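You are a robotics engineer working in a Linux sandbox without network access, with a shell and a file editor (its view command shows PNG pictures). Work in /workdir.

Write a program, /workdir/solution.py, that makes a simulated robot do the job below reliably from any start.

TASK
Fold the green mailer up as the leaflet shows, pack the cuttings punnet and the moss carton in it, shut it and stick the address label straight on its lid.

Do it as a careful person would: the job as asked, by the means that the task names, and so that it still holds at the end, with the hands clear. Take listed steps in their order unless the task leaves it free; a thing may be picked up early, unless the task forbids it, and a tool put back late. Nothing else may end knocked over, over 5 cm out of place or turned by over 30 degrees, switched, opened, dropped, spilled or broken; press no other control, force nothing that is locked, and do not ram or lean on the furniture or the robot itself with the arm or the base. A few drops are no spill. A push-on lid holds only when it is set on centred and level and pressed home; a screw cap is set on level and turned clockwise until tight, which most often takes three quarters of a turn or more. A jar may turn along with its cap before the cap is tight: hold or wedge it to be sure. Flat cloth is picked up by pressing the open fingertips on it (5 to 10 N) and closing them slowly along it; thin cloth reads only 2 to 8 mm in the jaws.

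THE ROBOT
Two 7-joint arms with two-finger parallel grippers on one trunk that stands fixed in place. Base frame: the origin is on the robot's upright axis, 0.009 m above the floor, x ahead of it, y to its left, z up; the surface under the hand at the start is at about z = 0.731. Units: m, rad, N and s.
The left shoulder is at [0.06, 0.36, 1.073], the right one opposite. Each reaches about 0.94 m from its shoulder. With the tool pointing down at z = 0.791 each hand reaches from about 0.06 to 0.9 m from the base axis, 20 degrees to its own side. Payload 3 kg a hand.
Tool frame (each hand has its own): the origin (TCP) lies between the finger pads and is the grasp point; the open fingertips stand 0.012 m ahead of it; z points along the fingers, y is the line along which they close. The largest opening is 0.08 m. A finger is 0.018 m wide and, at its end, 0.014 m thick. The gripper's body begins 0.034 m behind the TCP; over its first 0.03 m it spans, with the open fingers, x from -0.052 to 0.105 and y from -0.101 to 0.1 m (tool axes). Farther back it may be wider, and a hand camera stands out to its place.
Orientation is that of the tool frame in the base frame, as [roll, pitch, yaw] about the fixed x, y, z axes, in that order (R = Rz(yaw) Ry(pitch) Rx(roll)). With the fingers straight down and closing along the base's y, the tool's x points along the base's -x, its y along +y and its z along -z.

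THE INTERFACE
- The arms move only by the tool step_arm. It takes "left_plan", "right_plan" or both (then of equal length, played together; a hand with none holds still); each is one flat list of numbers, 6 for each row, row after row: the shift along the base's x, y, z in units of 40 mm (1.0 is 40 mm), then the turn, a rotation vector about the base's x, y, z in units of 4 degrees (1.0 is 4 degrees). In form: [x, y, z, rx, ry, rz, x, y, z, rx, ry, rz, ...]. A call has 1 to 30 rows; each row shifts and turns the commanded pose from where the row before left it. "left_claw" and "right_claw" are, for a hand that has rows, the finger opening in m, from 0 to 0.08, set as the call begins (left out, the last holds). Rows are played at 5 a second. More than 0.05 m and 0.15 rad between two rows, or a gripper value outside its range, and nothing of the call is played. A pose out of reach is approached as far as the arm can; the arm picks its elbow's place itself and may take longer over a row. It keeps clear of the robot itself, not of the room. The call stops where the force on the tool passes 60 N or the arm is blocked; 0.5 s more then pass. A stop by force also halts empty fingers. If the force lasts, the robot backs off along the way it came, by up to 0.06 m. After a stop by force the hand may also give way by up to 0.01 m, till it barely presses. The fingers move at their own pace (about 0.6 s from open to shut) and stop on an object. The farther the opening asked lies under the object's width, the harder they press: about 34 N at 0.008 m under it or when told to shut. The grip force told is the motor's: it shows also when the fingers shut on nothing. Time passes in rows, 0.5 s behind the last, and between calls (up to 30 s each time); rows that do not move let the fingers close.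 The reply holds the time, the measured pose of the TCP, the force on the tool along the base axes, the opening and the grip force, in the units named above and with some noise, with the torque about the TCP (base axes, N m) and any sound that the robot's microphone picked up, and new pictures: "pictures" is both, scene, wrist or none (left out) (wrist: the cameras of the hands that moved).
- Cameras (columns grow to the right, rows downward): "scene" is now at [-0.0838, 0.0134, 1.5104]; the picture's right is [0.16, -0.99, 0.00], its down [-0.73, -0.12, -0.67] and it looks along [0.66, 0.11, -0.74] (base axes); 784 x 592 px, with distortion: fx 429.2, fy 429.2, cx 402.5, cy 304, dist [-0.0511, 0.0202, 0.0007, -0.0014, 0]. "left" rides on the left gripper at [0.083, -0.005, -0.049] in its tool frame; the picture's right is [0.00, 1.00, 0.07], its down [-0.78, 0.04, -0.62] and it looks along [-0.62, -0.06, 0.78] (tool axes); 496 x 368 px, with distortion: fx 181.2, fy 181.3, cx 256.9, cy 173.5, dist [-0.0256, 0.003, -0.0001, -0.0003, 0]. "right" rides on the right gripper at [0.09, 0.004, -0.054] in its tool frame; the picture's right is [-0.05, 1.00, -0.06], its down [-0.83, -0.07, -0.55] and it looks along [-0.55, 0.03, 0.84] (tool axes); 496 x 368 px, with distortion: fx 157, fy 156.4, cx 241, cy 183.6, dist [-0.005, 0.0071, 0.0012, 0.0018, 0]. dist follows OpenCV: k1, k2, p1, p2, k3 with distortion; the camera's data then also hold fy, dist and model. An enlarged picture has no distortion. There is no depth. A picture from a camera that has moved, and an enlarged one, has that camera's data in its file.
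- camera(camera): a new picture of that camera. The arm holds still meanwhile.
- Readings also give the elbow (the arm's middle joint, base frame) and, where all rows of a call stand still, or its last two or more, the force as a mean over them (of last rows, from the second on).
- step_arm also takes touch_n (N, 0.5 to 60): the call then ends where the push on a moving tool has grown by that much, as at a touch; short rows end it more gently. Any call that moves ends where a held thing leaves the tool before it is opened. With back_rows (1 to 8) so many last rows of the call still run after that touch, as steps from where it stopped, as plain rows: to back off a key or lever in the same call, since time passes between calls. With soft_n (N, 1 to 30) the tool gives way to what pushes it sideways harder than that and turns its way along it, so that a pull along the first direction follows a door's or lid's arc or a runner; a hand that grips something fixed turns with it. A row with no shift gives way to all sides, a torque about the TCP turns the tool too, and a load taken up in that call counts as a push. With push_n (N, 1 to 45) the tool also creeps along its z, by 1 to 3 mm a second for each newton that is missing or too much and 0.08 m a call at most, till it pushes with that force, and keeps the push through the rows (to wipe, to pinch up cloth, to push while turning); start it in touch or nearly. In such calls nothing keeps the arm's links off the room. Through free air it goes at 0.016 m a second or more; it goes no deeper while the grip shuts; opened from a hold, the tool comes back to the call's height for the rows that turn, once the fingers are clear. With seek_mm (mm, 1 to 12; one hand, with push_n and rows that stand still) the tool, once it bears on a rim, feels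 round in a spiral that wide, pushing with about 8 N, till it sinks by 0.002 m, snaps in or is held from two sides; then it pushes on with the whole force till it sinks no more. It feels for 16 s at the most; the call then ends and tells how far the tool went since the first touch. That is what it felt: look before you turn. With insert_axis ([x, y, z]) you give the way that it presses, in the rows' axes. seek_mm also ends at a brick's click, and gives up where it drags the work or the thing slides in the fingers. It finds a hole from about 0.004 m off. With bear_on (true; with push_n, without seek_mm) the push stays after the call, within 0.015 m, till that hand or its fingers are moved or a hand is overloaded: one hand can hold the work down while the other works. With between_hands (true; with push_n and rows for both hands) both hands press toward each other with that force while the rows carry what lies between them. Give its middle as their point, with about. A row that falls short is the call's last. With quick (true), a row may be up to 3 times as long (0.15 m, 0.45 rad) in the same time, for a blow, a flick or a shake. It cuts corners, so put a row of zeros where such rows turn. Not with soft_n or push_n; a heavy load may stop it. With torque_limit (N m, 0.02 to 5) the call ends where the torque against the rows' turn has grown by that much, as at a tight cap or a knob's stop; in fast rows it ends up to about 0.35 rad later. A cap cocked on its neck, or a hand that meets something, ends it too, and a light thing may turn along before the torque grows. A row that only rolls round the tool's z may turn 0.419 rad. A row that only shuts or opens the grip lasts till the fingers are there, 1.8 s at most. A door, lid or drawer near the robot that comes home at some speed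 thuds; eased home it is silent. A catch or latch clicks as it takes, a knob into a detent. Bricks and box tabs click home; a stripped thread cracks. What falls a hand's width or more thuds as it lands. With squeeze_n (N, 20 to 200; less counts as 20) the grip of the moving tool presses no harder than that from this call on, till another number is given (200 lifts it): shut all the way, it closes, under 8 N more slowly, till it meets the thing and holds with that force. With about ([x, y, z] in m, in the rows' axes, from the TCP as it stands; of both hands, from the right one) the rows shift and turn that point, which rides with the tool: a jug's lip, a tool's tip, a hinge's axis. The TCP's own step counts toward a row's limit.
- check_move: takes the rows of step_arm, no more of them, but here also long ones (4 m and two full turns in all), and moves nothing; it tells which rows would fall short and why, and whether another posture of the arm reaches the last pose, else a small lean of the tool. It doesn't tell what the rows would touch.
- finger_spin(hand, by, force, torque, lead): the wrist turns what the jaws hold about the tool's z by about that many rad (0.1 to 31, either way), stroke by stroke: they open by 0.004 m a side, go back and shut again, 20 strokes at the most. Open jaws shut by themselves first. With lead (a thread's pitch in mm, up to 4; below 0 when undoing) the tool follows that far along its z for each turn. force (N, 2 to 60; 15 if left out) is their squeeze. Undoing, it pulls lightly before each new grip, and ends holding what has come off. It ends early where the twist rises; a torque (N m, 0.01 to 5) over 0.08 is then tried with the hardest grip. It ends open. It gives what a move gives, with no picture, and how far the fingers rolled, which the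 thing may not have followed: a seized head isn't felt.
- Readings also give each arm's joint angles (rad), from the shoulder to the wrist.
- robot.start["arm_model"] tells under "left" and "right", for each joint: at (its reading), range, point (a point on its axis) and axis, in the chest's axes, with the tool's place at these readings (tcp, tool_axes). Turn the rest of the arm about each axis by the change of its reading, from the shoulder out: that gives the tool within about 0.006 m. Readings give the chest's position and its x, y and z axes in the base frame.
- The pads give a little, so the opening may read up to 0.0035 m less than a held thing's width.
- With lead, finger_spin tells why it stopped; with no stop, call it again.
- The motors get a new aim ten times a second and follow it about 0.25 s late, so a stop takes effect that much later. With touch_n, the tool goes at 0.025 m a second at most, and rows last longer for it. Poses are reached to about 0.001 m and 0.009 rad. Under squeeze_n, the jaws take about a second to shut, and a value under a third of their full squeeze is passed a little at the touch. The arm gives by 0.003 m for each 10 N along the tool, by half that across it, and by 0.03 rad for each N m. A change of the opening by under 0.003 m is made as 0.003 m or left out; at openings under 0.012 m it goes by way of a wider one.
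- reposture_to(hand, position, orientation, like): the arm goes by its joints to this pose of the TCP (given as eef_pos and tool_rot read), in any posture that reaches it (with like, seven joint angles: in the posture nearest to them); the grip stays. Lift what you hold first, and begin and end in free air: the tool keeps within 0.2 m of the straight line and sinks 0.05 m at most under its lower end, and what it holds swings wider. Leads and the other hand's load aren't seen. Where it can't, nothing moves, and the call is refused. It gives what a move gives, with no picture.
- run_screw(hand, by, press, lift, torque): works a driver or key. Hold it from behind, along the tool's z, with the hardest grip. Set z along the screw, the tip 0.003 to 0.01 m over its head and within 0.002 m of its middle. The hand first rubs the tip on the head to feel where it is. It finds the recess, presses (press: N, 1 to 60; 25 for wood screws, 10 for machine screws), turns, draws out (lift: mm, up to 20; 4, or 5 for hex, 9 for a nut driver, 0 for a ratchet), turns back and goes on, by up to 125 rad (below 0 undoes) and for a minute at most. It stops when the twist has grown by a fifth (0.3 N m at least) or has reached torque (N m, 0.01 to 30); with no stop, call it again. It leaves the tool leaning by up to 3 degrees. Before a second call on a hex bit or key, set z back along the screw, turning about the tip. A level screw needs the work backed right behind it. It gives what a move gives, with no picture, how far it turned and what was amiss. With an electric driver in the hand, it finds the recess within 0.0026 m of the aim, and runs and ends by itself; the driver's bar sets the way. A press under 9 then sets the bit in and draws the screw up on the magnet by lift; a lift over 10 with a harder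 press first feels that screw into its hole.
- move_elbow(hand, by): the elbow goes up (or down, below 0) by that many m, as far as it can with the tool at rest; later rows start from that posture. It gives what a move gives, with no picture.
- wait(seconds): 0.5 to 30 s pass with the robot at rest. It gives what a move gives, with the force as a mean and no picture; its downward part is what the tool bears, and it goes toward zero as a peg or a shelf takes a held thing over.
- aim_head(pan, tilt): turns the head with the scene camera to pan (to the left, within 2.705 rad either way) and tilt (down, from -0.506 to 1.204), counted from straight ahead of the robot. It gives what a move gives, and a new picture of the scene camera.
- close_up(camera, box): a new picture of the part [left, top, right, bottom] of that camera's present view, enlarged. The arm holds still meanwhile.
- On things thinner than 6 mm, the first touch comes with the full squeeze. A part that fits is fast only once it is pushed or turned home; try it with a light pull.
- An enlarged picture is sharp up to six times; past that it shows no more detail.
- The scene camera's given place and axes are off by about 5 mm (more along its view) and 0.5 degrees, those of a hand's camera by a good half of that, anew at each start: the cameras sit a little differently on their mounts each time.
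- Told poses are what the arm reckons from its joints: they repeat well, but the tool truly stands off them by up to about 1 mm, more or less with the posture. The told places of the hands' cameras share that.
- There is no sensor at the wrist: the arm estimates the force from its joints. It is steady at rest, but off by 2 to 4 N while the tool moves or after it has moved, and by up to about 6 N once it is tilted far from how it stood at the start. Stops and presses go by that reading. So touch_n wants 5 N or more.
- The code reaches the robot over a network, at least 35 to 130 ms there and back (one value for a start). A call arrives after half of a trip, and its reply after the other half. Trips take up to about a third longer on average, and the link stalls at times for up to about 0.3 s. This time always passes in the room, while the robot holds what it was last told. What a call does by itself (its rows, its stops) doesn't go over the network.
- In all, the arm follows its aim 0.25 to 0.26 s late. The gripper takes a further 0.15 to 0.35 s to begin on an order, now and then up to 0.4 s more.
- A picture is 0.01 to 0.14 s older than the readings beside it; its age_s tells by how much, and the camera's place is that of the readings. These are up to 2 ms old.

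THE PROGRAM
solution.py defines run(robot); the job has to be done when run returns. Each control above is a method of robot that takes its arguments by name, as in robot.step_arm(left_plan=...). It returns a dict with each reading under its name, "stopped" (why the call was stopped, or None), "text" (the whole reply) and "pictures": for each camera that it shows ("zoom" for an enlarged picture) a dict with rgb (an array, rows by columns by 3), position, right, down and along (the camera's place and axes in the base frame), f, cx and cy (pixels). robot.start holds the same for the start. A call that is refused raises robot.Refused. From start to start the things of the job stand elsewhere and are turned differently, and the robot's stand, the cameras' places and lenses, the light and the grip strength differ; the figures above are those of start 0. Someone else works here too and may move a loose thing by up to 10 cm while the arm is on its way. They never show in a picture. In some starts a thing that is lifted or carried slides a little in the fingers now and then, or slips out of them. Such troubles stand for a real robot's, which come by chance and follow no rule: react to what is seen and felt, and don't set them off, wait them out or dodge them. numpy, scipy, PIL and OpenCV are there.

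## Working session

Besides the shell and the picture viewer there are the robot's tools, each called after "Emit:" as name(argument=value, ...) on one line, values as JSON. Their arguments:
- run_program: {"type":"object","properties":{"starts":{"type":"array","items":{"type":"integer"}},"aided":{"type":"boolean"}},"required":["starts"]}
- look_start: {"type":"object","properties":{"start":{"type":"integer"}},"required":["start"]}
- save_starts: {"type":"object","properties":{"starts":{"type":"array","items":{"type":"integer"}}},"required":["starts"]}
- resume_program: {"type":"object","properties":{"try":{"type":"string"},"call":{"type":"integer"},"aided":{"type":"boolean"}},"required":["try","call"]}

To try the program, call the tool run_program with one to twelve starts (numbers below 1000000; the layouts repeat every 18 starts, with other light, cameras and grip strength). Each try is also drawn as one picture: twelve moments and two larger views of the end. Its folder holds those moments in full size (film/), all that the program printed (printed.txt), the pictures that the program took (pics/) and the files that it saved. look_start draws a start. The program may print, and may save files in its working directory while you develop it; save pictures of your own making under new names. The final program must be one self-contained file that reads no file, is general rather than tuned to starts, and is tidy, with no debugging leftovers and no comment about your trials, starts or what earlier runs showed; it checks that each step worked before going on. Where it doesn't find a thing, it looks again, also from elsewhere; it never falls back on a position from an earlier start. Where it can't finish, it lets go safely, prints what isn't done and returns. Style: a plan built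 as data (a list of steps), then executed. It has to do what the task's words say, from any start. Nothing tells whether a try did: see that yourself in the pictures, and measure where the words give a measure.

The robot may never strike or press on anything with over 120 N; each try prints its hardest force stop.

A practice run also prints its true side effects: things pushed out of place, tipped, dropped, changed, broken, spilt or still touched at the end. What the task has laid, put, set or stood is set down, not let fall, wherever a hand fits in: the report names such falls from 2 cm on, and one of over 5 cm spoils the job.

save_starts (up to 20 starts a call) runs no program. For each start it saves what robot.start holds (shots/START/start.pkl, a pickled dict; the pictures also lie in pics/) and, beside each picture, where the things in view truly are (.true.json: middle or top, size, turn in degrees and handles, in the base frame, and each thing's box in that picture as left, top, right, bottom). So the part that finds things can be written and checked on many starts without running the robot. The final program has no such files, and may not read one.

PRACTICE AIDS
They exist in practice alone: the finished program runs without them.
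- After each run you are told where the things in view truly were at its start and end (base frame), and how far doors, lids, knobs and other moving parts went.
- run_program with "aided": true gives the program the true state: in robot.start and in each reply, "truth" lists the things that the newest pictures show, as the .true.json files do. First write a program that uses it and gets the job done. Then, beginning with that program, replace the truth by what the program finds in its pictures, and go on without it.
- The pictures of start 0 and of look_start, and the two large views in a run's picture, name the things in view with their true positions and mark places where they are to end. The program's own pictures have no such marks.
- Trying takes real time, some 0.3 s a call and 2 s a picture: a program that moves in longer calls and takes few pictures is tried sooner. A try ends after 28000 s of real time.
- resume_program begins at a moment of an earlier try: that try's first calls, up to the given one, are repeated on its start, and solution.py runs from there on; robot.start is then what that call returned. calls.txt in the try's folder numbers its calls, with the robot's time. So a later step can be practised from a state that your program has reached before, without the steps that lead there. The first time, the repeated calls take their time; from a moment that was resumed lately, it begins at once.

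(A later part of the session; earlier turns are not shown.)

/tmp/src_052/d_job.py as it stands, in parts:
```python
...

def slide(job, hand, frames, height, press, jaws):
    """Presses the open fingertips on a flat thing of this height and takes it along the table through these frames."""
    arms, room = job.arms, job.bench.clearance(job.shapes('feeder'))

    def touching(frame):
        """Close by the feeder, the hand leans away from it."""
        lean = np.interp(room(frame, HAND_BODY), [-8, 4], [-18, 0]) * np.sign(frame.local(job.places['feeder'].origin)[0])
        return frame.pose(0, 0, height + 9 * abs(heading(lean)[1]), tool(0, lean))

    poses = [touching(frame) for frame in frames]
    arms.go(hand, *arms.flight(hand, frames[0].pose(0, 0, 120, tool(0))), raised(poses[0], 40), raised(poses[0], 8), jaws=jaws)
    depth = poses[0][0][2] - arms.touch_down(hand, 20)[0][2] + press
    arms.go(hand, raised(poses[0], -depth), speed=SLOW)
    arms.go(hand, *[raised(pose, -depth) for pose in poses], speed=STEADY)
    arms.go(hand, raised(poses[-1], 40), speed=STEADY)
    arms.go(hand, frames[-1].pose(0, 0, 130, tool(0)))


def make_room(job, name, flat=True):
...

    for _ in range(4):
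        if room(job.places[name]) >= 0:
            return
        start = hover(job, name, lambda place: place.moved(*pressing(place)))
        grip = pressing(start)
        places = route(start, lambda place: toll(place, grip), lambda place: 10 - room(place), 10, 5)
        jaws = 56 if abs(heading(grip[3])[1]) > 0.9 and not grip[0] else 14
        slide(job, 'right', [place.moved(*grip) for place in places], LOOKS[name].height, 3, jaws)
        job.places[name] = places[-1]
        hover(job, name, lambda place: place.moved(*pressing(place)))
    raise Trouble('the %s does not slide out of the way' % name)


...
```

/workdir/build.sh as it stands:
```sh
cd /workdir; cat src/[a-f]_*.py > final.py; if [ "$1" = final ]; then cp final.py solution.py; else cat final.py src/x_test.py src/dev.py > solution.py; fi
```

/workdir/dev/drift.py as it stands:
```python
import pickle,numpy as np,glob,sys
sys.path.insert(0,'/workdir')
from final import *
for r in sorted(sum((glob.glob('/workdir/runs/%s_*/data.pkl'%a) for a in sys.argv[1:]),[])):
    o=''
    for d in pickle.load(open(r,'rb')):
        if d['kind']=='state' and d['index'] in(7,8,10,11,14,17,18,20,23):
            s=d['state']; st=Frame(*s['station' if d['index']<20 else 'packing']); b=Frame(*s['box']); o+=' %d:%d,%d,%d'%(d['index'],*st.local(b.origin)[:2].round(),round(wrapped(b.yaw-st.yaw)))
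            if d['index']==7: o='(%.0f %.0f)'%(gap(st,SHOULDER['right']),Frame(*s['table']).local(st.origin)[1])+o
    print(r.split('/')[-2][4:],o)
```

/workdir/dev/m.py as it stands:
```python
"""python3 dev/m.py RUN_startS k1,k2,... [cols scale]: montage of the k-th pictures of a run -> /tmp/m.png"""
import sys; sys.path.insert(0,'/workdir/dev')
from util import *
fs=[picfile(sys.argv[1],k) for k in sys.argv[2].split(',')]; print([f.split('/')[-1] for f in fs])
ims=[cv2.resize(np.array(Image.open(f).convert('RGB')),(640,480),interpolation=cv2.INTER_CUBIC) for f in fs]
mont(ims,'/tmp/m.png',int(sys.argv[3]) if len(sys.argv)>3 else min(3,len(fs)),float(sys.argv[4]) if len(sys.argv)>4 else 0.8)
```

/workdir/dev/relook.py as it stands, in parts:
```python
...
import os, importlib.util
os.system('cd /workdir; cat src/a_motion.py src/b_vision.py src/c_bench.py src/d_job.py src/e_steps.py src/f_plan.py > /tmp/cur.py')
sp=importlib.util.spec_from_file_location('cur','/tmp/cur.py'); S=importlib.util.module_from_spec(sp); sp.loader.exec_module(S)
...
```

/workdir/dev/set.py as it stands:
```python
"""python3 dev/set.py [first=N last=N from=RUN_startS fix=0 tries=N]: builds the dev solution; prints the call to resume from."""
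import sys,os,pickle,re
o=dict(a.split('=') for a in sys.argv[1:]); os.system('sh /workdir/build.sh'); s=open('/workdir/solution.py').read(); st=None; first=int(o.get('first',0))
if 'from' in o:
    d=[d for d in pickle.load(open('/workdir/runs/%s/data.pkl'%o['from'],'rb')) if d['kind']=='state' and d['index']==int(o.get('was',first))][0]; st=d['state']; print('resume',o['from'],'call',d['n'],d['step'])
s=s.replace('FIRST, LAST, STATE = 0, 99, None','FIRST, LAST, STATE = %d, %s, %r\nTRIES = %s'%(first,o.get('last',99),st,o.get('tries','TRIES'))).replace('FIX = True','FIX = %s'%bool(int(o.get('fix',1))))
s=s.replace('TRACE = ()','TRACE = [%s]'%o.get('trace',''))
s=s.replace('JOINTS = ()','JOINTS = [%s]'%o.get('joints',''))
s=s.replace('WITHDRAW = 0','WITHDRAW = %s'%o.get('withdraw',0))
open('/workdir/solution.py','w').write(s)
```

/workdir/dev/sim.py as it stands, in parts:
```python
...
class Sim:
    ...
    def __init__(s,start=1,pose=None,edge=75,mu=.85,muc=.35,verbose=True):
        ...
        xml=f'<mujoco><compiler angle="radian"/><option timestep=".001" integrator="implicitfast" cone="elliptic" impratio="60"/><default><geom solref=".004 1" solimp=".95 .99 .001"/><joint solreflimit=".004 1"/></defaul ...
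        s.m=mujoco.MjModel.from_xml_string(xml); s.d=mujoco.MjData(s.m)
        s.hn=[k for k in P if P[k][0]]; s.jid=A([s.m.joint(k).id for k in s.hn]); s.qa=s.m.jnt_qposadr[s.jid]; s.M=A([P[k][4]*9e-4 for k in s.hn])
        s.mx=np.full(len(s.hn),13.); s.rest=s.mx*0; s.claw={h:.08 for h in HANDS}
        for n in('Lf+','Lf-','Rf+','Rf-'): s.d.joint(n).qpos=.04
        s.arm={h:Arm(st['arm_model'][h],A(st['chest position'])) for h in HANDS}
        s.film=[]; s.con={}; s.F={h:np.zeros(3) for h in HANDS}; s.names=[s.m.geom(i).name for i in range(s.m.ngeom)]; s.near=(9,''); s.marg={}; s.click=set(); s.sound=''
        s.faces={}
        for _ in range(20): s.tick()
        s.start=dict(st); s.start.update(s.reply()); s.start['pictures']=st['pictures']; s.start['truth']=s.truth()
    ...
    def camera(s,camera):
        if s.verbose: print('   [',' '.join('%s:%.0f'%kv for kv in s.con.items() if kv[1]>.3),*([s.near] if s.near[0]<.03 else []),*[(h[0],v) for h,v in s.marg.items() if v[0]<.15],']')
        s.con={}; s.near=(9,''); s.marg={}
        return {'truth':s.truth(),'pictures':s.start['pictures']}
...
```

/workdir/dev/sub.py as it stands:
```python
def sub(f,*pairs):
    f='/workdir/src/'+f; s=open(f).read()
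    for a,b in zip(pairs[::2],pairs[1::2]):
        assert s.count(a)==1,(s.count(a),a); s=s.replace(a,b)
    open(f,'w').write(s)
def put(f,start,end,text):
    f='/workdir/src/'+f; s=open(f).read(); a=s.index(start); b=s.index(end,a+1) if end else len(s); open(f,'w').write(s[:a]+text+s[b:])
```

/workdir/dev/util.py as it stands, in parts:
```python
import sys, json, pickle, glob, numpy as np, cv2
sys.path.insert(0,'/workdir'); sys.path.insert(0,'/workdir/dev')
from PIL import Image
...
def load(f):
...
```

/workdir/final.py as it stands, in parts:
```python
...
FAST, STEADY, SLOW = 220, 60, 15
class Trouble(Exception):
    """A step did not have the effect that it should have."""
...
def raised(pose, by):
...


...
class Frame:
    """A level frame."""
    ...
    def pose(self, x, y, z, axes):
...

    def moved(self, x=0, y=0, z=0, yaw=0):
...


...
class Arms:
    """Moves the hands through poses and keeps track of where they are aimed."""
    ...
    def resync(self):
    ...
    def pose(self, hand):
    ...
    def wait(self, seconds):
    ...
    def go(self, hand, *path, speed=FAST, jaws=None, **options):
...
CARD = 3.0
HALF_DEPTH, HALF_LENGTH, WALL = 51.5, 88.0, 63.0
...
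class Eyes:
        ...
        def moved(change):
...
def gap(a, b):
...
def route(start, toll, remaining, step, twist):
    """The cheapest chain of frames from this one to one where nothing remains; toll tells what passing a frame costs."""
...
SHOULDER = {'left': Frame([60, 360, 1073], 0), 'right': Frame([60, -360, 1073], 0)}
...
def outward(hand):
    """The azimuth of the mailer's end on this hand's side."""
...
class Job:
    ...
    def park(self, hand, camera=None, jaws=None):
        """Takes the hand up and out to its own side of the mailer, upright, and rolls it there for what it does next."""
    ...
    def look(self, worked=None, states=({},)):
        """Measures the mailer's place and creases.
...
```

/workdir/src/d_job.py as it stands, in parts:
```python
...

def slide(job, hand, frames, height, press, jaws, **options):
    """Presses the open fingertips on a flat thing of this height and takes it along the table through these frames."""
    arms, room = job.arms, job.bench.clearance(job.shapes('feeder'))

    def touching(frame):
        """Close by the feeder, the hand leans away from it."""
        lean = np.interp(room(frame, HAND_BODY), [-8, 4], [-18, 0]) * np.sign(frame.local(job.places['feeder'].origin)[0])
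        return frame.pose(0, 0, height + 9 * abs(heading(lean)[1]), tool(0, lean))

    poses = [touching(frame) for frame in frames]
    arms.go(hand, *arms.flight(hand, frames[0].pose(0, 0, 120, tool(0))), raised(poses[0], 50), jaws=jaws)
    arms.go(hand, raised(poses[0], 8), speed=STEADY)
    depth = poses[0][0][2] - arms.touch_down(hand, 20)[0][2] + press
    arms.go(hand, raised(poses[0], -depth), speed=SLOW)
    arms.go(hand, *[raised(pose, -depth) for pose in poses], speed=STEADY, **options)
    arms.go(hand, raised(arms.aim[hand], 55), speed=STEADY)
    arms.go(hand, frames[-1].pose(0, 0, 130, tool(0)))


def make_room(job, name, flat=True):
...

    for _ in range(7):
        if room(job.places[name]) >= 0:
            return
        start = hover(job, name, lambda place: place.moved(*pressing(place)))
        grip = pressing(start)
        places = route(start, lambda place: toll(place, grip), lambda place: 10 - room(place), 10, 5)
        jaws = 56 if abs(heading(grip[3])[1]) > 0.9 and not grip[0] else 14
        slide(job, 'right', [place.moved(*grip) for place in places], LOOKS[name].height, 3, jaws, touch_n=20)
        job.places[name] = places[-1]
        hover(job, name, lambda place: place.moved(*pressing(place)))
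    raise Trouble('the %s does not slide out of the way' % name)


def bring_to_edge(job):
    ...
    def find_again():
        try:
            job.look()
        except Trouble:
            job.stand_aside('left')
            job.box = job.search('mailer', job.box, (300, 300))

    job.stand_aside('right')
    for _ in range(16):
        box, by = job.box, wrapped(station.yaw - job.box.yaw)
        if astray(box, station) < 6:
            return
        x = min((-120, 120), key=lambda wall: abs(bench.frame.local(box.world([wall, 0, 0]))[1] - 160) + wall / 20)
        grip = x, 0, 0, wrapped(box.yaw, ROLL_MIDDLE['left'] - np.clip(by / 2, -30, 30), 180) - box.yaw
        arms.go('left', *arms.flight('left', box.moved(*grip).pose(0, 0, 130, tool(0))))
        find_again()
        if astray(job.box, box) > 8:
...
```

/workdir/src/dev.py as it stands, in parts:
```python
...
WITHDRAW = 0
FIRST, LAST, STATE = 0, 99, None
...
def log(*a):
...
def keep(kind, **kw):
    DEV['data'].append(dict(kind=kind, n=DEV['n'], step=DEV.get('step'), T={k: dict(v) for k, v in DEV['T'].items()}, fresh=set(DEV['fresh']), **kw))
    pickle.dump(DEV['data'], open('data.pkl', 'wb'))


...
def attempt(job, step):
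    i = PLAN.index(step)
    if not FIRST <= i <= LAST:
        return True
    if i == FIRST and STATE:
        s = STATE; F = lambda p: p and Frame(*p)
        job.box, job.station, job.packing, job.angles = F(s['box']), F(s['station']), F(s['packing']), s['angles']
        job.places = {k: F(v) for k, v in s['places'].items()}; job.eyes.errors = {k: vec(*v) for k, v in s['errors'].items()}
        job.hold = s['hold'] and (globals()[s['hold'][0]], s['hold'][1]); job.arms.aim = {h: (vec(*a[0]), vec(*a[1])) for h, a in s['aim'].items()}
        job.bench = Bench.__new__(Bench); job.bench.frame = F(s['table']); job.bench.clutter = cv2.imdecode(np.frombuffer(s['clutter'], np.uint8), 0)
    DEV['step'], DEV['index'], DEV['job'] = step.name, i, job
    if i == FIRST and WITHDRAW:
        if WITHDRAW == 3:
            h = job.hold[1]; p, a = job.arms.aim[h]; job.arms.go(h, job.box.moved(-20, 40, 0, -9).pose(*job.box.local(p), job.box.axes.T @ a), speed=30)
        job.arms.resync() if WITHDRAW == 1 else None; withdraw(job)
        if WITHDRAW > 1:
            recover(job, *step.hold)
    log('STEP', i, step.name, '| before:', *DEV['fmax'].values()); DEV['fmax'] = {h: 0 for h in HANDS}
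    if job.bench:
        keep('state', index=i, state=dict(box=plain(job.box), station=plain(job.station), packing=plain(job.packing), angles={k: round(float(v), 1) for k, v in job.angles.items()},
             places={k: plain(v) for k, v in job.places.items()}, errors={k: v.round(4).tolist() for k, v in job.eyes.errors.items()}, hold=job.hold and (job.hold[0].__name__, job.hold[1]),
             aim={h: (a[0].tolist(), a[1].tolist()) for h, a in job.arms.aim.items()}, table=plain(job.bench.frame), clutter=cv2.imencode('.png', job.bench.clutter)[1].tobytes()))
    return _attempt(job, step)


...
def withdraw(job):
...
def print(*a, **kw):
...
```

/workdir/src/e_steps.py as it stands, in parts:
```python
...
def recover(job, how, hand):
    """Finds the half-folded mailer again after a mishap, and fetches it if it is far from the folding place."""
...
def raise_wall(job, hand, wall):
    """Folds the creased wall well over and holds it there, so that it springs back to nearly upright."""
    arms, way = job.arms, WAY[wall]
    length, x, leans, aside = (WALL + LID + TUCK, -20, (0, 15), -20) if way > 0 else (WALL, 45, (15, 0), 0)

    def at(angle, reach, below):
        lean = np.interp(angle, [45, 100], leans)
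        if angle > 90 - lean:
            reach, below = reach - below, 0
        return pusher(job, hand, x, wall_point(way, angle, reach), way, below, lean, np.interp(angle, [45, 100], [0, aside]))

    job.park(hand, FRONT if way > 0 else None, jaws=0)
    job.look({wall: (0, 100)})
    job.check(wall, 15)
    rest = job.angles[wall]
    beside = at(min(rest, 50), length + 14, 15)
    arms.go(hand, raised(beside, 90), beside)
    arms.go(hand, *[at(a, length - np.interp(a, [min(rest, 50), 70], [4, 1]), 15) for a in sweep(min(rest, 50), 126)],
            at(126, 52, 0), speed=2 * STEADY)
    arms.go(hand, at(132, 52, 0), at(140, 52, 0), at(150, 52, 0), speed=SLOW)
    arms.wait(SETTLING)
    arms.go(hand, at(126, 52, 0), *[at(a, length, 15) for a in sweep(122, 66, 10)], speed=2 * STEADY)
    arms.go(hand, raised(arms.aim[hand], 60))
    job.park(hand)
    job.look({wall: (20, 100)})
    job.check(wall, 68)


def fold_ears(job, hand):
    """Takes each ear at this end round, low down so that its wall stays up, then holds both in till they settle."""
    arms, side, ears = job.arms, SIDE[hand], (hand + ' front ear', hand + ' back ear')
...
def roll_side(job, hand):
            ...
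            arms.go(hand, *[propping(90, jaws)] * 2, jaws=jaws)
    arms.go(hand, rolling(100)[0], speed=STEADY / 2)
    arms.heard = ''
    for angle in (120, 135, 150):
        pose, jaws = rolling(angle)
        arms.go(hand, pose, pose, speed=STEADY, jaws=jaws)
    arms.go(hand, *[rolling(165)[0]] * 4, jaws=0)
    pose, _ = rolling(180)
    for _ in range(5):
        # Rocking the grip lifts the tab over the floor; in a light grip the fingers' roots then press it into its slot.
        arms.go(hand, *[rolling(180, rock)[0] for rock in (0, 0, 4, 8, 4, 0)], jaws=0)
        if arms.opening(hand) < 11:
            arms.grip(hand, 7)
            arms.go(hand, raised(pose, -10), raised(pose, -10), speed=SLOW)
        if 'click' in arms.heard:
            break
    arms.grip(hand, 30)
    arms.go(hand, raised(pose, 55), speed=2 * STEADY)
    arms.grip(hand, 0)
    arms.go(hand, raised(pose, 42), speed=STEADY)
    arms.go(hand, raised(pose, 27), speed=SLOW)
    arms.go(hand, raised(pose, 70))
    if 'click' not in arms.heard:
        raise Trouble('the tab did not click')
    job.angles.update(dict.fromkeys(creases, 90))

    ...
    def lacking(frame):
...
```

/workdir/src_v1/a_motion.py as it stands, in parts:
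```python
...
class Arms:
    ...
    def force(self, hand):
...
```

```bash
cd /workdir; cut -c1-160 runs/059_start117/log.txt
```

```text
1 50s STEP 4 bring | before: 0 0
10 67s T 120 6 25 0 1 turned 10 [ 1. -5.] [ 5. -1. 17.] [-1.  0. -0.] [ 0.   -0.04 -0.02] 72 True
17 77s T 120 6 25 0 -1 turned -8 [-0.  4.] [ 6. -1. 19.] [-2. -1.  1.] [-0.13 -0.11 -0.09] 72 True
24 90s T 120 6 12 0 1 turned 18 [ 1. -7.] [ 6. -0. 19.] [-1.  2.  2.] [-0.03 -0.01 -0.02] 72 True
32 106s T 120 6 12 0 -1 turned -32 [4. 9.] [ 6. -3. 18.] [ 2. 11. 19.] [-0.21 -0.2   0.39] 71 False
39 116s T 120 6 25 -5 1 turned 19 [ 0. -6.] [ 7.  2. 18.] [0. 1. 2.] [-0.14 -0.08 -0.01] 72 True
46 127s T 120 6 25 -5 -1 turned -16 [-1.  4.] [ 7. -1. 18.] [-1. -1.  1.] [-0.05 -0.05 -0.12] 72 True
53 137s T 120 6 25 -10 1 turned 16 [-2. -2.] [ 8.  1. 21.] [-1.  0.  2.] [-0.01 -0.11  0.04] 72 True
60 148s T 120 6 25 -10 -1 turned -20 [0. 4.] [ 6. -0. 16.] [0. 1. 1.] [ 0.1  -0.11  0.04] 72 True
67 160s T 120 6 25 -16 1 turned 34 [-5.  1.] [ 8. -0. 16.] [-1.  1. -0.] [-0.12  0.22 -0.06] 72 True
74 171s T 120 6 25 -16 -1 turned -24 [-3. -0.] [ 6. -2. 18.] [-1. -1.  3.] [-0.04  0.14  0.  ] 72 True
81 182s T 120 6 15 -10 1 turned 12 [-6.  7.] [ 7.  2. 16.] [ 0. -1. -1.] [-0.21  0.07  0.06] 72 True
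88 193s T 120 6 15 -10 -1 turned -1 [ 1. -5.] [ 8. -1. 16.] [ 2. -0.  2.] [ 0.01 -0.09 -0.03] 72 True
92 198s !! The mailer is folded, packed, shut and labelled.
92 198s END
```

```bash
cd /workdir; : > src/x_test.py; cd dev; python3 - <<'E'
from sub import *
put('d_job.py', 'def slide(', '    arms, room = job.arms, job.bench.clearance', '''def slide(job, hand, frames, height, press, jaws):
    """Presses the open fingertips on a flat thing of this height and takes it through these frames, or till it sticks."""
''')
sub('d_job.py', "speed=STEADY, **options)", "speed=STEADY / 2, touch_n=5 + 5 * press)", ", 3, jaws, touch_n=20)", ", 3, jaws)", "for _ in range(16):", "for _ in range(20):")
E
cd ..
grep -n -A22 "^def set_clear" src/e_steps.py | tail -9
```

```text
529-    job.look()
530-    places = route(job.box, toll, lacking, 10, 5)
531-    if len(places) > 1:
532-        slide(job, hand, [place.moved(yaw=outward(hand)) for place in places], WALL + CARD, 3, 60)
533-        job.box = places[-1]
534-
535-
536-def stick_label(job, hand):
537-    """Peels the label off its feeder and lays it on the lid; the other hand pins it so that it leaves the fingers."""
```

```bash
cd /workdir/dev; python3 - <<'E'
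from sub import *
sub('e_steps.py', '''    job.park(hand)
    job.look()
    places = route(job.box, toll, lacking, 10, 5)
    if len(places) > 1:
        slide(job, hand, [place.moved(yaw=outward(hand)) for place in places], WALL + CARD, 3, 60)
        job.box = places[-1]
''', '''    for _ in range(5):
        job.park(hand)
        job.look()
        if lacking(job.box) < 3:
            return
        places = route(job.box, toll, lacking, 10, 5)
        slide(job, hand, [place.moved(yaw=outward(hand)) for place in places], WALL + CARD, 3, 60)
        job.box = places[-1]
    raise Trouble('the box does not follow the fingers')
''')
sub('dev.py', "if i == FIRST and WITHDRAW:", "if (i == FIRST or i in (11, 15)) and WITHDRAW:", "job.arms.resync() if WITHDRAW == 1 else None; withdraw(job)", "job.arms.resync() if WITHDRAW == 1 else None; job.arms.pace = .35; withdraw(job)",
"            recover(job, *step.hold)\n", "            try: recover(job, *step.hold)\n            except Trouble as t: log('RECOVER', t)\n")
E
cd ..; python3 dev/set.py fix=0 first=8 last=16 withdraw=3 from=056_start10
```

```text
resume 056_start10 call 139 raise the back wall
```

Emit:
resume_program(try="056_start10", call=139, aided=true)

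```text
start 10: the program ran to its end; ended at 1249 s after 513 calls; force stops 1, the hardest at 64 N; side effects: none; picture: runs/060_start10/film.png
truly, at the start (base frame, m): green mailer middle [0.5, 0.23, 0.735], turned -94.0 degrees; cuttings punnet middle [0.517, -0.144, 0.745], turned -30.0 degrees; green mailer inside top [0.504, 0.23, 0.737], turned -94.0 degrees; moss carton middle [0.69, -0.217, 0.742], turned 16.0 degrees; address label middle [0.58, -0.035, 0.809], turned -79.0 degrees; green mailer left outer wall middle [0.508, 0.35, 0.735], turned to -0.0 degrees (shut 90.0, open 0.0); green mailer left wall top middle [0.51, 0.385, 0.735], turned to -0.0 degrees (shut 90.0, open 0.0); green mailer left back ear middle [0.588, 0.332, 0.735], turned to 0.0 degrees (shut 90.0, open 0.0); green mailer left inner wall middle [0.512, 0.418, 0.735], turned to -0.0 degrees (shut 90.0, open 0.0); green mailer left front ear middle [0.425, 0.343, 0.735], turned to -0.0 degrees (shut 90.0, open 0.0); green mailer back wall middle [0.583, 0.225, 0.735], turned to -0.0 degrees (shut 90.0, open 0.0); green mailer left lid wing middle [0.67, 0.319, 0.735], turned to 0.0 degrees (shut 90.0, open 0.0); green mailer front wall middle [0.417, 0.235, 0.735], turned to 0.0 degrees (shut 90.0, open 0.0); green mailer lid middle [0.664, 0.219, 0.735], turned to -0.0 degrees (shut 90.0, open 0.0); light switch rocker middle [0.798, 0.425, 1.187], turned to 7.0 degrees (shut -7.0, open 7.0); label feeder middle [0.624, -0.026, 0.771], turned -79.0 degrees
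truly, at the end (base frame, m): green mailer middle [0.408, 0.263, 0.735], turned -85.0 degrees; cuttings punnet middle [0.49, -0.152, 0.745], turned -25.0 degrees; green mailer inside top [0.412, 0.264, 0.737], turned -85.0 degrees; moss carton middle [0.69, -0.217, 0.742], turned 16.0 degrees; address label middle [0.58, -0.035, 0.809], turned -79.0 degrees; green mailer tuck flap middle [0.459, 0.268, 0.926], turned to 0.8 degrees (shut 90.0, open 0.0); green mailer left lid wing middle [0.451, 0.367, 0.848], turned to 0.2 degrees (shut 90.0, open 0.0); light switch rocker middle [0.798, 0.425, 1.187], turned to 7.0 degrees (shut -7.0, open 7.0); green mailer lid middle [0.46, 0.268, 0.848], turned to 0.2 degrees (shut 90.0, open 0.0); clear pane middle [0.539, -0.453, 0.788], turned -62.0 degrees; clear pane middle [0.571, -0.437, 0.788], turned -62.0 degrees; clear pane middle [0.605, -0.418, 0.788], turned -62.0 degrees; green mailer left wall top middle [0.401, 0.348, 0.798], turned to 94.6 degrees (shut 90.0, open 0.0); clear pane middle [0.633, -0.403, 0.788], turned -62.0 degrees; green mailer left outer wall middle [0.4, 0.351, 0.767], turned to 89.6 degrees (shut 90.0, open 0.0); green mailer left inner wall middle [0.401, 0.344, 0.767], turned to 84.7 degrees (shut 90.0, open 0.0)
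truly, parts that move: green mailer left outer wall turns from 90 (shut) to 0 (open) degrees: -0 at the start, -2 to 90.4 on the way, 89.6 at the end; green mailer left wall top turns from 90 (shut) to 0 (open) degrees: -0 at the start, -0.6 to 99.4 on the way, 94.6 at the end; green mailer left back ear turns from 90 (shut) to 0 (open) degrees: 0 at the start, -22.2 to 153.1 on the way, 89.4 at the end; green mailer left inner wall turns from 90 (shut) to 0 (open) degrees: -0 at the start, -0 to 102.5 on the way, 84.7 at the end; green mailer left front ear turns from 90 (shut) to 0 (open) degrees: -0 at the start, -13 to 153.3 on the way, 89.5 at the end; green mailer back wall turns from 90 (shut) to 0 (open) degrees: -0 at the start, -0 to 146.2 on the way, 89.7 at the end; green mailer left lid wing turns from 90 (shut) to 0 (open) degrees: 0 at the start, 0 to 0.2 on the way, 0.2 at the end; green mailer front wall turns from 90 (shut) to 0 (open) degrees: 0 at the start, 0 to 142.7 on the way, 90 at the end
Could not roll the left wall in: stopped in row 5 (left hand): the force on the tool passed its limit at 64 N (the readings are from after the stop); the commanded pose is now the measured one
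Could not roll the left wall in: the tab did not click
Could not roll the left wall in: the tab did not click
Could not roll the left wall in: the tab did not click
Not done: roll the left wall in, fold the left wing, put the box in place, fold the right wing, draw the box near, fold the tuck flap, pack the punnet, pack the carton, shut the lid, set the box clear, stick the label on, press the label down.
```

```bash
cd /workdir; cut -c1-130 runs/060_start10/log.txt; python3 dev/drift.py 060
```

```text
21 234s   look 001 0.91 d=0.4,0.6,0.5 fw=38 bw=24 
31 252s   look 004 0.76 d=-0.4,0.4,-0.3 
32 255s STEP 8 raise the back wall | before: 40 27
42 269s   look 007 0.86 d=-0.0,0.5,-0.2 
54 305s   look 010 0.82 d=0.2,0.9,0.3 bw=86 lbe=-9(0) rbe=-10(0) 
54 305s STEP 9 raise the front wall | before: 21 30
65 318s   look 013 0.74 d=-0.1,0.9,0.4 lbe=-9(0) rbe=-10(0) 
76 345s   look 016 0.80 d=0.2,0.2,0.3 fw=85 bw=75 lbe=-9(0) rbe=0? 
76 345s STEP 10 put the walled mailer in place | before: 35 11
81 348s   look 019 0.78 d=0.6,0.5,0.3 lbe=-9(0) 
100 394s   look 022 0.75 d=0.2,-0.4,0.2 fw=84(101) lbe=-9(0) 
110 409s   look 025 0.78 d=0.5,0.7,-0.3 lbe=-9(0) 
111 412s STEP 11 fold the right ears in | before: 40 4
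122 426s   look 028 0.77 d=0.8,0.2,-0.3 lbe=-9(0) 
143 477s   look 031 0.73 d=-1.5,-0.5,-0.5 fw=71? bw=68? lbe=-9(0) rfe=91 rbe=91 
143 477s STEP 12 fold the left ears in | before: 44 4
154 499s   look 034 0.81 d=-0.2,0.8,-0.1 lbe=0? 
175 550s   look 037 0.77 d=1.0,0.7,-0.0 lfe=91 lbe=90 
175 550s STEP 13 set the back wall upright | before: 4 26
180 564s STEP 14 roll the right wall in | before: 3 26
188 575s   look 040 0.85 d=0.3,0.4,0.0 bw=86? 
195 582s   look 043 0.76 d=0.6,0.6,-0.0 fw=90 
205 603s   > stopped in row 2 (right hand): the held thing left the tool; the comma
212 614s   > heard: click
239 677s   look 046 0.84 d=0.6,-0.8,-0.0 row=90? rwt=90 riw=90? 
248 701s   look 049 0.86 d=1.1,0.2,0.5 
257 715s   look 052 0.83 d=0.6,0.2,0.5 
259 719s STEP 15 roll the left wall in | before: 5 18
266 724s   look 055 0.88 d=0.3,0.2,0.4 
273 732s   look 058 0.86 d=0.1,0.4,0.7 
289 762s   > heard: click
294 770s   > stopped in row 5 (left hand): the force on the tool passed its limit a
294 770s !! Could not roll the left wall in: stopped in row 5 (left hand): the force on the tool passed its limit at 64 N (the rea
315 826s   look 061 0.74 d=0.9,-0.2,-0.7 low=90(0) lwt=94 liw=85 
324 846s   look 064 0.78 d=1.2,-0.0,-0.1 low=90(0) 
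331 856s   look 067 0.72 d=-0.2,-0.5,0.2 low=90(50) 
362 913s !! Could not roll the left wall in: the tab did not click
383 968s   look 070 0.62 d=-0.2,-1.2,-0.5 low=90(50) 
392 988s   look 073 0.77 d=0.8,0.2,0.3 low=90(50) 
399 998s   look 076 0.73 d=0.2,-0.2,-0.0 low=90(50) 
430 1055s !! Could not roll the left wall in: the tab did not click
451 1112s   look 079 0.65 d=0.2,-1.2,0.4 low=90(50) 
460 1133s   look 082 0.73 d=0.7,-0.0,0.9 low=90(50) 
467 1143s   look 085 0.70 d=0.2,0.1,0.5 low=90(50) 
498 1203s !! Could not roll the left wall in: the tab did not click
513 1249s !! Not done: roll the left wall in, fold the left wing, put the box in place, fold the right wing, draw the box near, fo
513 1249s END
start10  8:-4,14,2 10:-5,18,3 11:-4,13,2 14:-6,16,1
```

```bash
cd /workdir; cat > dev/forces.py <<'E'
import pickle,sys,glob,re,numpy as np
sys.path.insert(0,'/workdir')
from final import *
rows=[]; keys=['bring','crease','raise the back','raise the front','fold the right ears','fold the left ears','roll the right','roll the left','fold the right wing','fold the tuck','shut','stick']
for r in sorted(sum((glob.glob('/workdir/runs/%s_*/log.txt'%a) for a in sys.argv[1:]),[])):
    S=re.findall(r'STEP \d+ (.*?) \| before: (\d+) (\d+)',open(r).read()); F={a[0]:b[1:] for a,b in zip(S,S[1:])}
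    s=[d for d in pickle.load(open(r.replace('log.txt','data.pkl'),'rb')) if d['kind']=='state'][-1]['state']; st=Frame(*s['station'])
    rows.append((round(gap(st,SHOULDER['left'])),r.split('/')[-2].replace('start',''),' '.join('%2s/%-2s'%next((v for k,v in F.items() if k.startswith(key)),('','')) for key in keys)))
print(keys)
for g,n,t in sorted(rows): print(g,'%-8s'%n,t)
E
python3 dev/forces.py 046 047 053 055 056
```

```text
['bring', 'crease', 'raise the back', 'raise the front', 'fold the right ears', 'fold the left ears', 'roll the right', 'roll the left', 'fold the right wing', 'fold the tuck', 'shut', 'stick']
343 047_15   19/1  32/28 25/18 33/11 30/4   4/18  6/22 22/7  24/6  26/4  25/11  7/15
355 047_14   19/4  31/23 22/24 34/13 30/4   7/26 10/18 23/6  25/5  27/4    /     /  
362 047_10   24/4  31/21 18/24 37/14 35/6   5/21  5/19 28/6  22/5  22/6  24/10  6/13
367 055_10   35/3  34/29 18/30 35/12 35/5   5/29  5/20 32/4  25/8    /     /     /  
367 056_10   21/5  31/27 18/23 36/11 34/5   5/28  5/18 30/5  26/6  26/8  25/11  6/14
370 047_12   22/1  25/28 17/28 34/12 30/6   4/26  7/24 22/7  21/4  20/5  20/10  4/15
373 046_2    20/2  28/18 17/17 32/13 30/4   3/19  3/19 20/5  23/4  25/4  24/10  8/14
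390 047_8    21/3  24/16 16/16 30/10 26/6   6/18  8/27 24/10 22/7  23/4  22/7   6/10
392 055_117    /     /     /     /     /     /     /     /     /     /     /     /  
393 046_6    20/2  27/24 24/24 34/10 33/3   6/21  9/29 27/7  26/3  24/5    /     /  
400 047_9    19/4  26/30 14/29 31/16 29/7   4/31  5/20 18/8  19/10 19/6  25/11  4/19
401 053_117    /     /     /     /     /     /     /     /     /     /     /     /  
401 056_117  26/5  24/29 12/31 30/13 30/4   6/25  6/21 21/7  19/5  18/4  18/9   5/13
420 046_4    17/2  24/19 16/18 33/10 29/3   4/19  8/13 19/5  25/4  26/3    /     /  
420 047_22   20/2  31/19 17/19 33/12 31/4   5/20  9/16 19/7    /     /     /     /  
420 055_22   32/2  31/20 17/20 37/11 31/5   4/18  6/17 21/12 21/5  25/6  30/13  4/12
423 046_3    19/3  28/24 18/24 36/13 32/5   4/23  6/29 21/6  24/8  25/5  26/13  4/16
430 046_5    15/3  23/33 19/26 32/13 31/6   5/26  6/20 18/5  25/6  26/5  25/12  3/11
440 046_0    19/3  27/30 17/24 32/13 29/6   7/22  5/18 17/6  21/5  20/6  21/9   4/12
444 047_11   19/2  26/25 17/25 36/13 33/4   4/24  5/24 21/6  22/5  18/6  19/12  4/12
446 053_109  19/4  28/25 20/27 31/13 29/6   5/25  7/24 20/8  23/8  23/5  23/7   7/5 
451 047_13   18/3  24/31 17/23 27/12 26/4   3/23  8/26 20/6  20/6  22/3  20/8   5/12
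457 047_17   19/3  24/23 14/23 31/14 29/3   4/27  6/20 18/8  19/4  18/3  18/9   4/10
501 047_16   16/5  24/34 14/25 30/14 27/5   3/26  4/22 18/5  17/6  19/6  23/11  7/16
519 055_115  26/2  22/21 14/20 25/13 24/4   3/25  4/30 26/7  19/4  19/4  18/12  3/14
522 047_7    16/2  25/29 14/25 28/11 26/4   4/23  6/25 22/11 19/5  17/5  16/8   6/11
522 053_115  15/2  22/34   /     /     /     /     /     /     /     /     /     /  
```

```bash
cd /workdir
cat > src/x_test.py <<'E'


def run(robot):
    arms = Arms(robot, robot.wait(seconds=0.5))
    def show():
        r = arms.readings
        log(arms.pose('left')[0].round(1), arms.force('left').round(), np.round(r['left_moment'], 1), arms.force('right').round())
    show(); log(arms.readings['left_joint angles'], arms.readings['right_joint angles'])
    for k in range(7):
        arms.go('left', raised(arms.aim['left'], -2), speed=SLOW); show()
        if np.linalg.norm(arms.force('left')) > 35: break
    robot.camera(camera='scene'); robot.camera(camera='right')
E
python3 dev/set.py
```

```text
(no output)
```

Emit:
resume_program(try="060_start10", call=432)

```text
start 10: the program ran to its end; ended at 774 s after 9 calls; force stops 0; side effects: pk box front is still touched; pk box left roll is still touched; picture: runs/061_start10/film.png
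truly, at the start (base frame, m): green mailer middle [0.5, 0.23, 0.735], turned -94.0 degrees; cuttings punnet middle [0.517, -0.144, 0.745], turned -30.0 degrees; green mailer inside top [0.504, 0.23, 0.737], turned -94.0 degrees; moss carton middle [0.69, -0.217, 0.742], turned 16.0 degrees; address label middle [0.58, -0.035, 0.809], turned -79.0 degrees; green mailer left outer wall middle [0.508, 0.35, 0.735], turned to -0.0 degrees (shut 90.0, open 0.0); green mailer left wall top middle [0.51, 0.385, 0.735], turned to -0.0 degrees (shut 90.0, open 0.0); green mailer left back ear middle [0.588, 0.332, 0.735], turned to 0.0 degrees (shut 90.0, open 0.0); green mailer left inner wall middle [0.512, 0.418, 0.735], turned to -0.0 degrees (shut 90.0, open 0.0); green mailer left front ear middle [0.425, 0.343, 0.735], turned to -0.0 degrees (shut 90.0, open 0.0); green mailer back wall middle [0.583, 0.225, 0.735], turned to -0.0 degrees (shut 90.0, open 0.0); green mailer left lid wing middle [0.67, 0.319, 0.735], turned to 0.0 degrees (shut 90.0, open 0.0); green mailer front wall middle [0.417, 0.235, 0.735], turned to 0.0 degrees (shut 90.0, open 0.0); green mailer lid middle [0.664, 0.219, 0.735], turned to -0.0 degrees (shut 90.0, open 0.0); light switch rocker middle [0.798, 0.425, 1.187], turned to 7.0 degrees (shut -7.0, open 7.0); label feeder middle [0.624, -0.026, 0.771], turned -79.0 degrees
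truly, at the end (base frame, m): green mailer middle [0.413, 0.266, 0.736], turned -84.0 degrees; cuttings punnet middle [0.49, -0.152, 0.745], turned -25.0 degrees; green mailer inside top [0.417, 0.266, 0.737], turned -84.0 degrees; moss carton middle [0.69, -0.217, 0.742], turned 16.0 degrees; green mailer left wall top middle [0.403, 0.35, 0.798], turned to 94.8 degrees (shut 90.0, open 0.0); green mailer left front ear middle [0.375, 0.347, 0.766], turned to 90.0 degrees (shut 90.0, open 0.0); green mailer left outer wall middle [0.403, 0.354, 0.767], turned to 89.8 degrees (shut 90.0, open 0.0); green mailer left inner wall middle [0.404, 0.347, 0.767], turned to 84.5 degrees (shut 90.0, open 0.0); green mailer front wall middle [0.362, 0.26, 0.767], turned to 89.9 degrees (shut 90.0, open 0.0); green mailer right wall top middle [0.422, 0.181, 0.799], turned to 89.7 degrees (shut 90.0, open 0.0); green mailer left back ear middle [0.432, 0.354, 0.766], turned to 90.0 degrees (shut 90.0, open 0.0); green mailer right outer wall middle [0.423, 0.178, 0.767], turned to 89.6 degrees (shut 90.0, open 0.0); green mailer left lid wing middle [0.454, 0.371, 0.848], turned to 0.2 degrees (shut 90.0, open 0.0); green mailer right back ear middle [0.451, 0.185, 0.766], turned to 89.4 degrees (shut 90.0, open 0.0); green mailer back wall middle [0.464, 0.272, 0.767], turned to 89.4 degrees (shut 90.0, open 0.0); green mailer lid middle [0.465, 0.272, 0.849], turned to 0.4 degrees (shut 90.0, open 0.0)
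truly, parts that move: green mailer left outer wall turns from 90 (shut) to 0 (open) degrees: -0 at the start, -2 to 90.4 on the way, 89.8 at the end; green mailer left wall top turns from 90 (shut) to 0 (open) degrees: -0 at the start, -0.6 to 99.4 on the way, 94.8 at the end; green mailer left back ear turns from 90 (shut) to 0 (open) degrees: 0 at the start, -22.2 to 153.1 on the way, 90 at the end; green mailer left inner wall turns from 90 (shut) to 0 (open) degrees: -0 at the start, -0 to 102.5 on the way, 84.5 at the end; green mailer left front ear turns from 90 (shut) to 0 (open) degrees: -0 at the start, -13 to 153.3 on the way, 90 at the end; green mailer back wall turns from 90 (shut) to 0 (open) degrees: -0 at the start, -0 to 146.2 on the way, 89.4 at the end; green mailer left lid wing turns from 90 (shut) to 0 (open) degrees: 0 at the start, 0 to 0.2 on the way, 0.2 at the end; green mailer front wall turns from 90 (shut) to 0 (open) degrees: 0 at the start, 0 to 142.7 on the way, 89.9 at the end
```

```bash
cd /workdir; cut -c1-190 runs/061_start10/log.txt; python3 dev/m.py 061_start10 1,2 2 0.8
```

```text
1 769s [382.9 349.3 803.9] [2. 2. 2.] [-0.4  0.1 -0. ] [ 0. -2.  1.]
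1 769s [0.586, 0.023, -0.532, 2.95, 0.072, 0.173, 0.098] [0.236, 0.981, 0.84, 2.105, 0.26, -0.187, -1.309]
2 770s [382.9 349.5 802.4] [1. 2. 3.] [-0.4  0.1 -0. ] [ 0. -2.  1.]
3 770s [383.1 349.6 800.5] [1. 2. 3.] [-0.3  0.  -0. ] [ 0. -2.  2.]
4 771s [383.1 349.4 800.1] [-2.  1. 10.] [-0.3  0.1  0. ] [ 1. -2.  0.]
5 772s [383.1 348.8 799.7] [-5.  1. 18.] [-0.4  0.1 -0.1] [ 1. -1.  1.]
6 773s [383.2 348.8 799.4] [-7.  2. 27.] [-0.4  0.3 -0.1] [ 2. -1.  0.]
7 774s [383.2 348.9 799.3] [-10.   2.  39.] [-0.4  0.3 -0.1] [ 2. -0.  0.]
9 774s END
['494_scene.png', '495_right.png']
```

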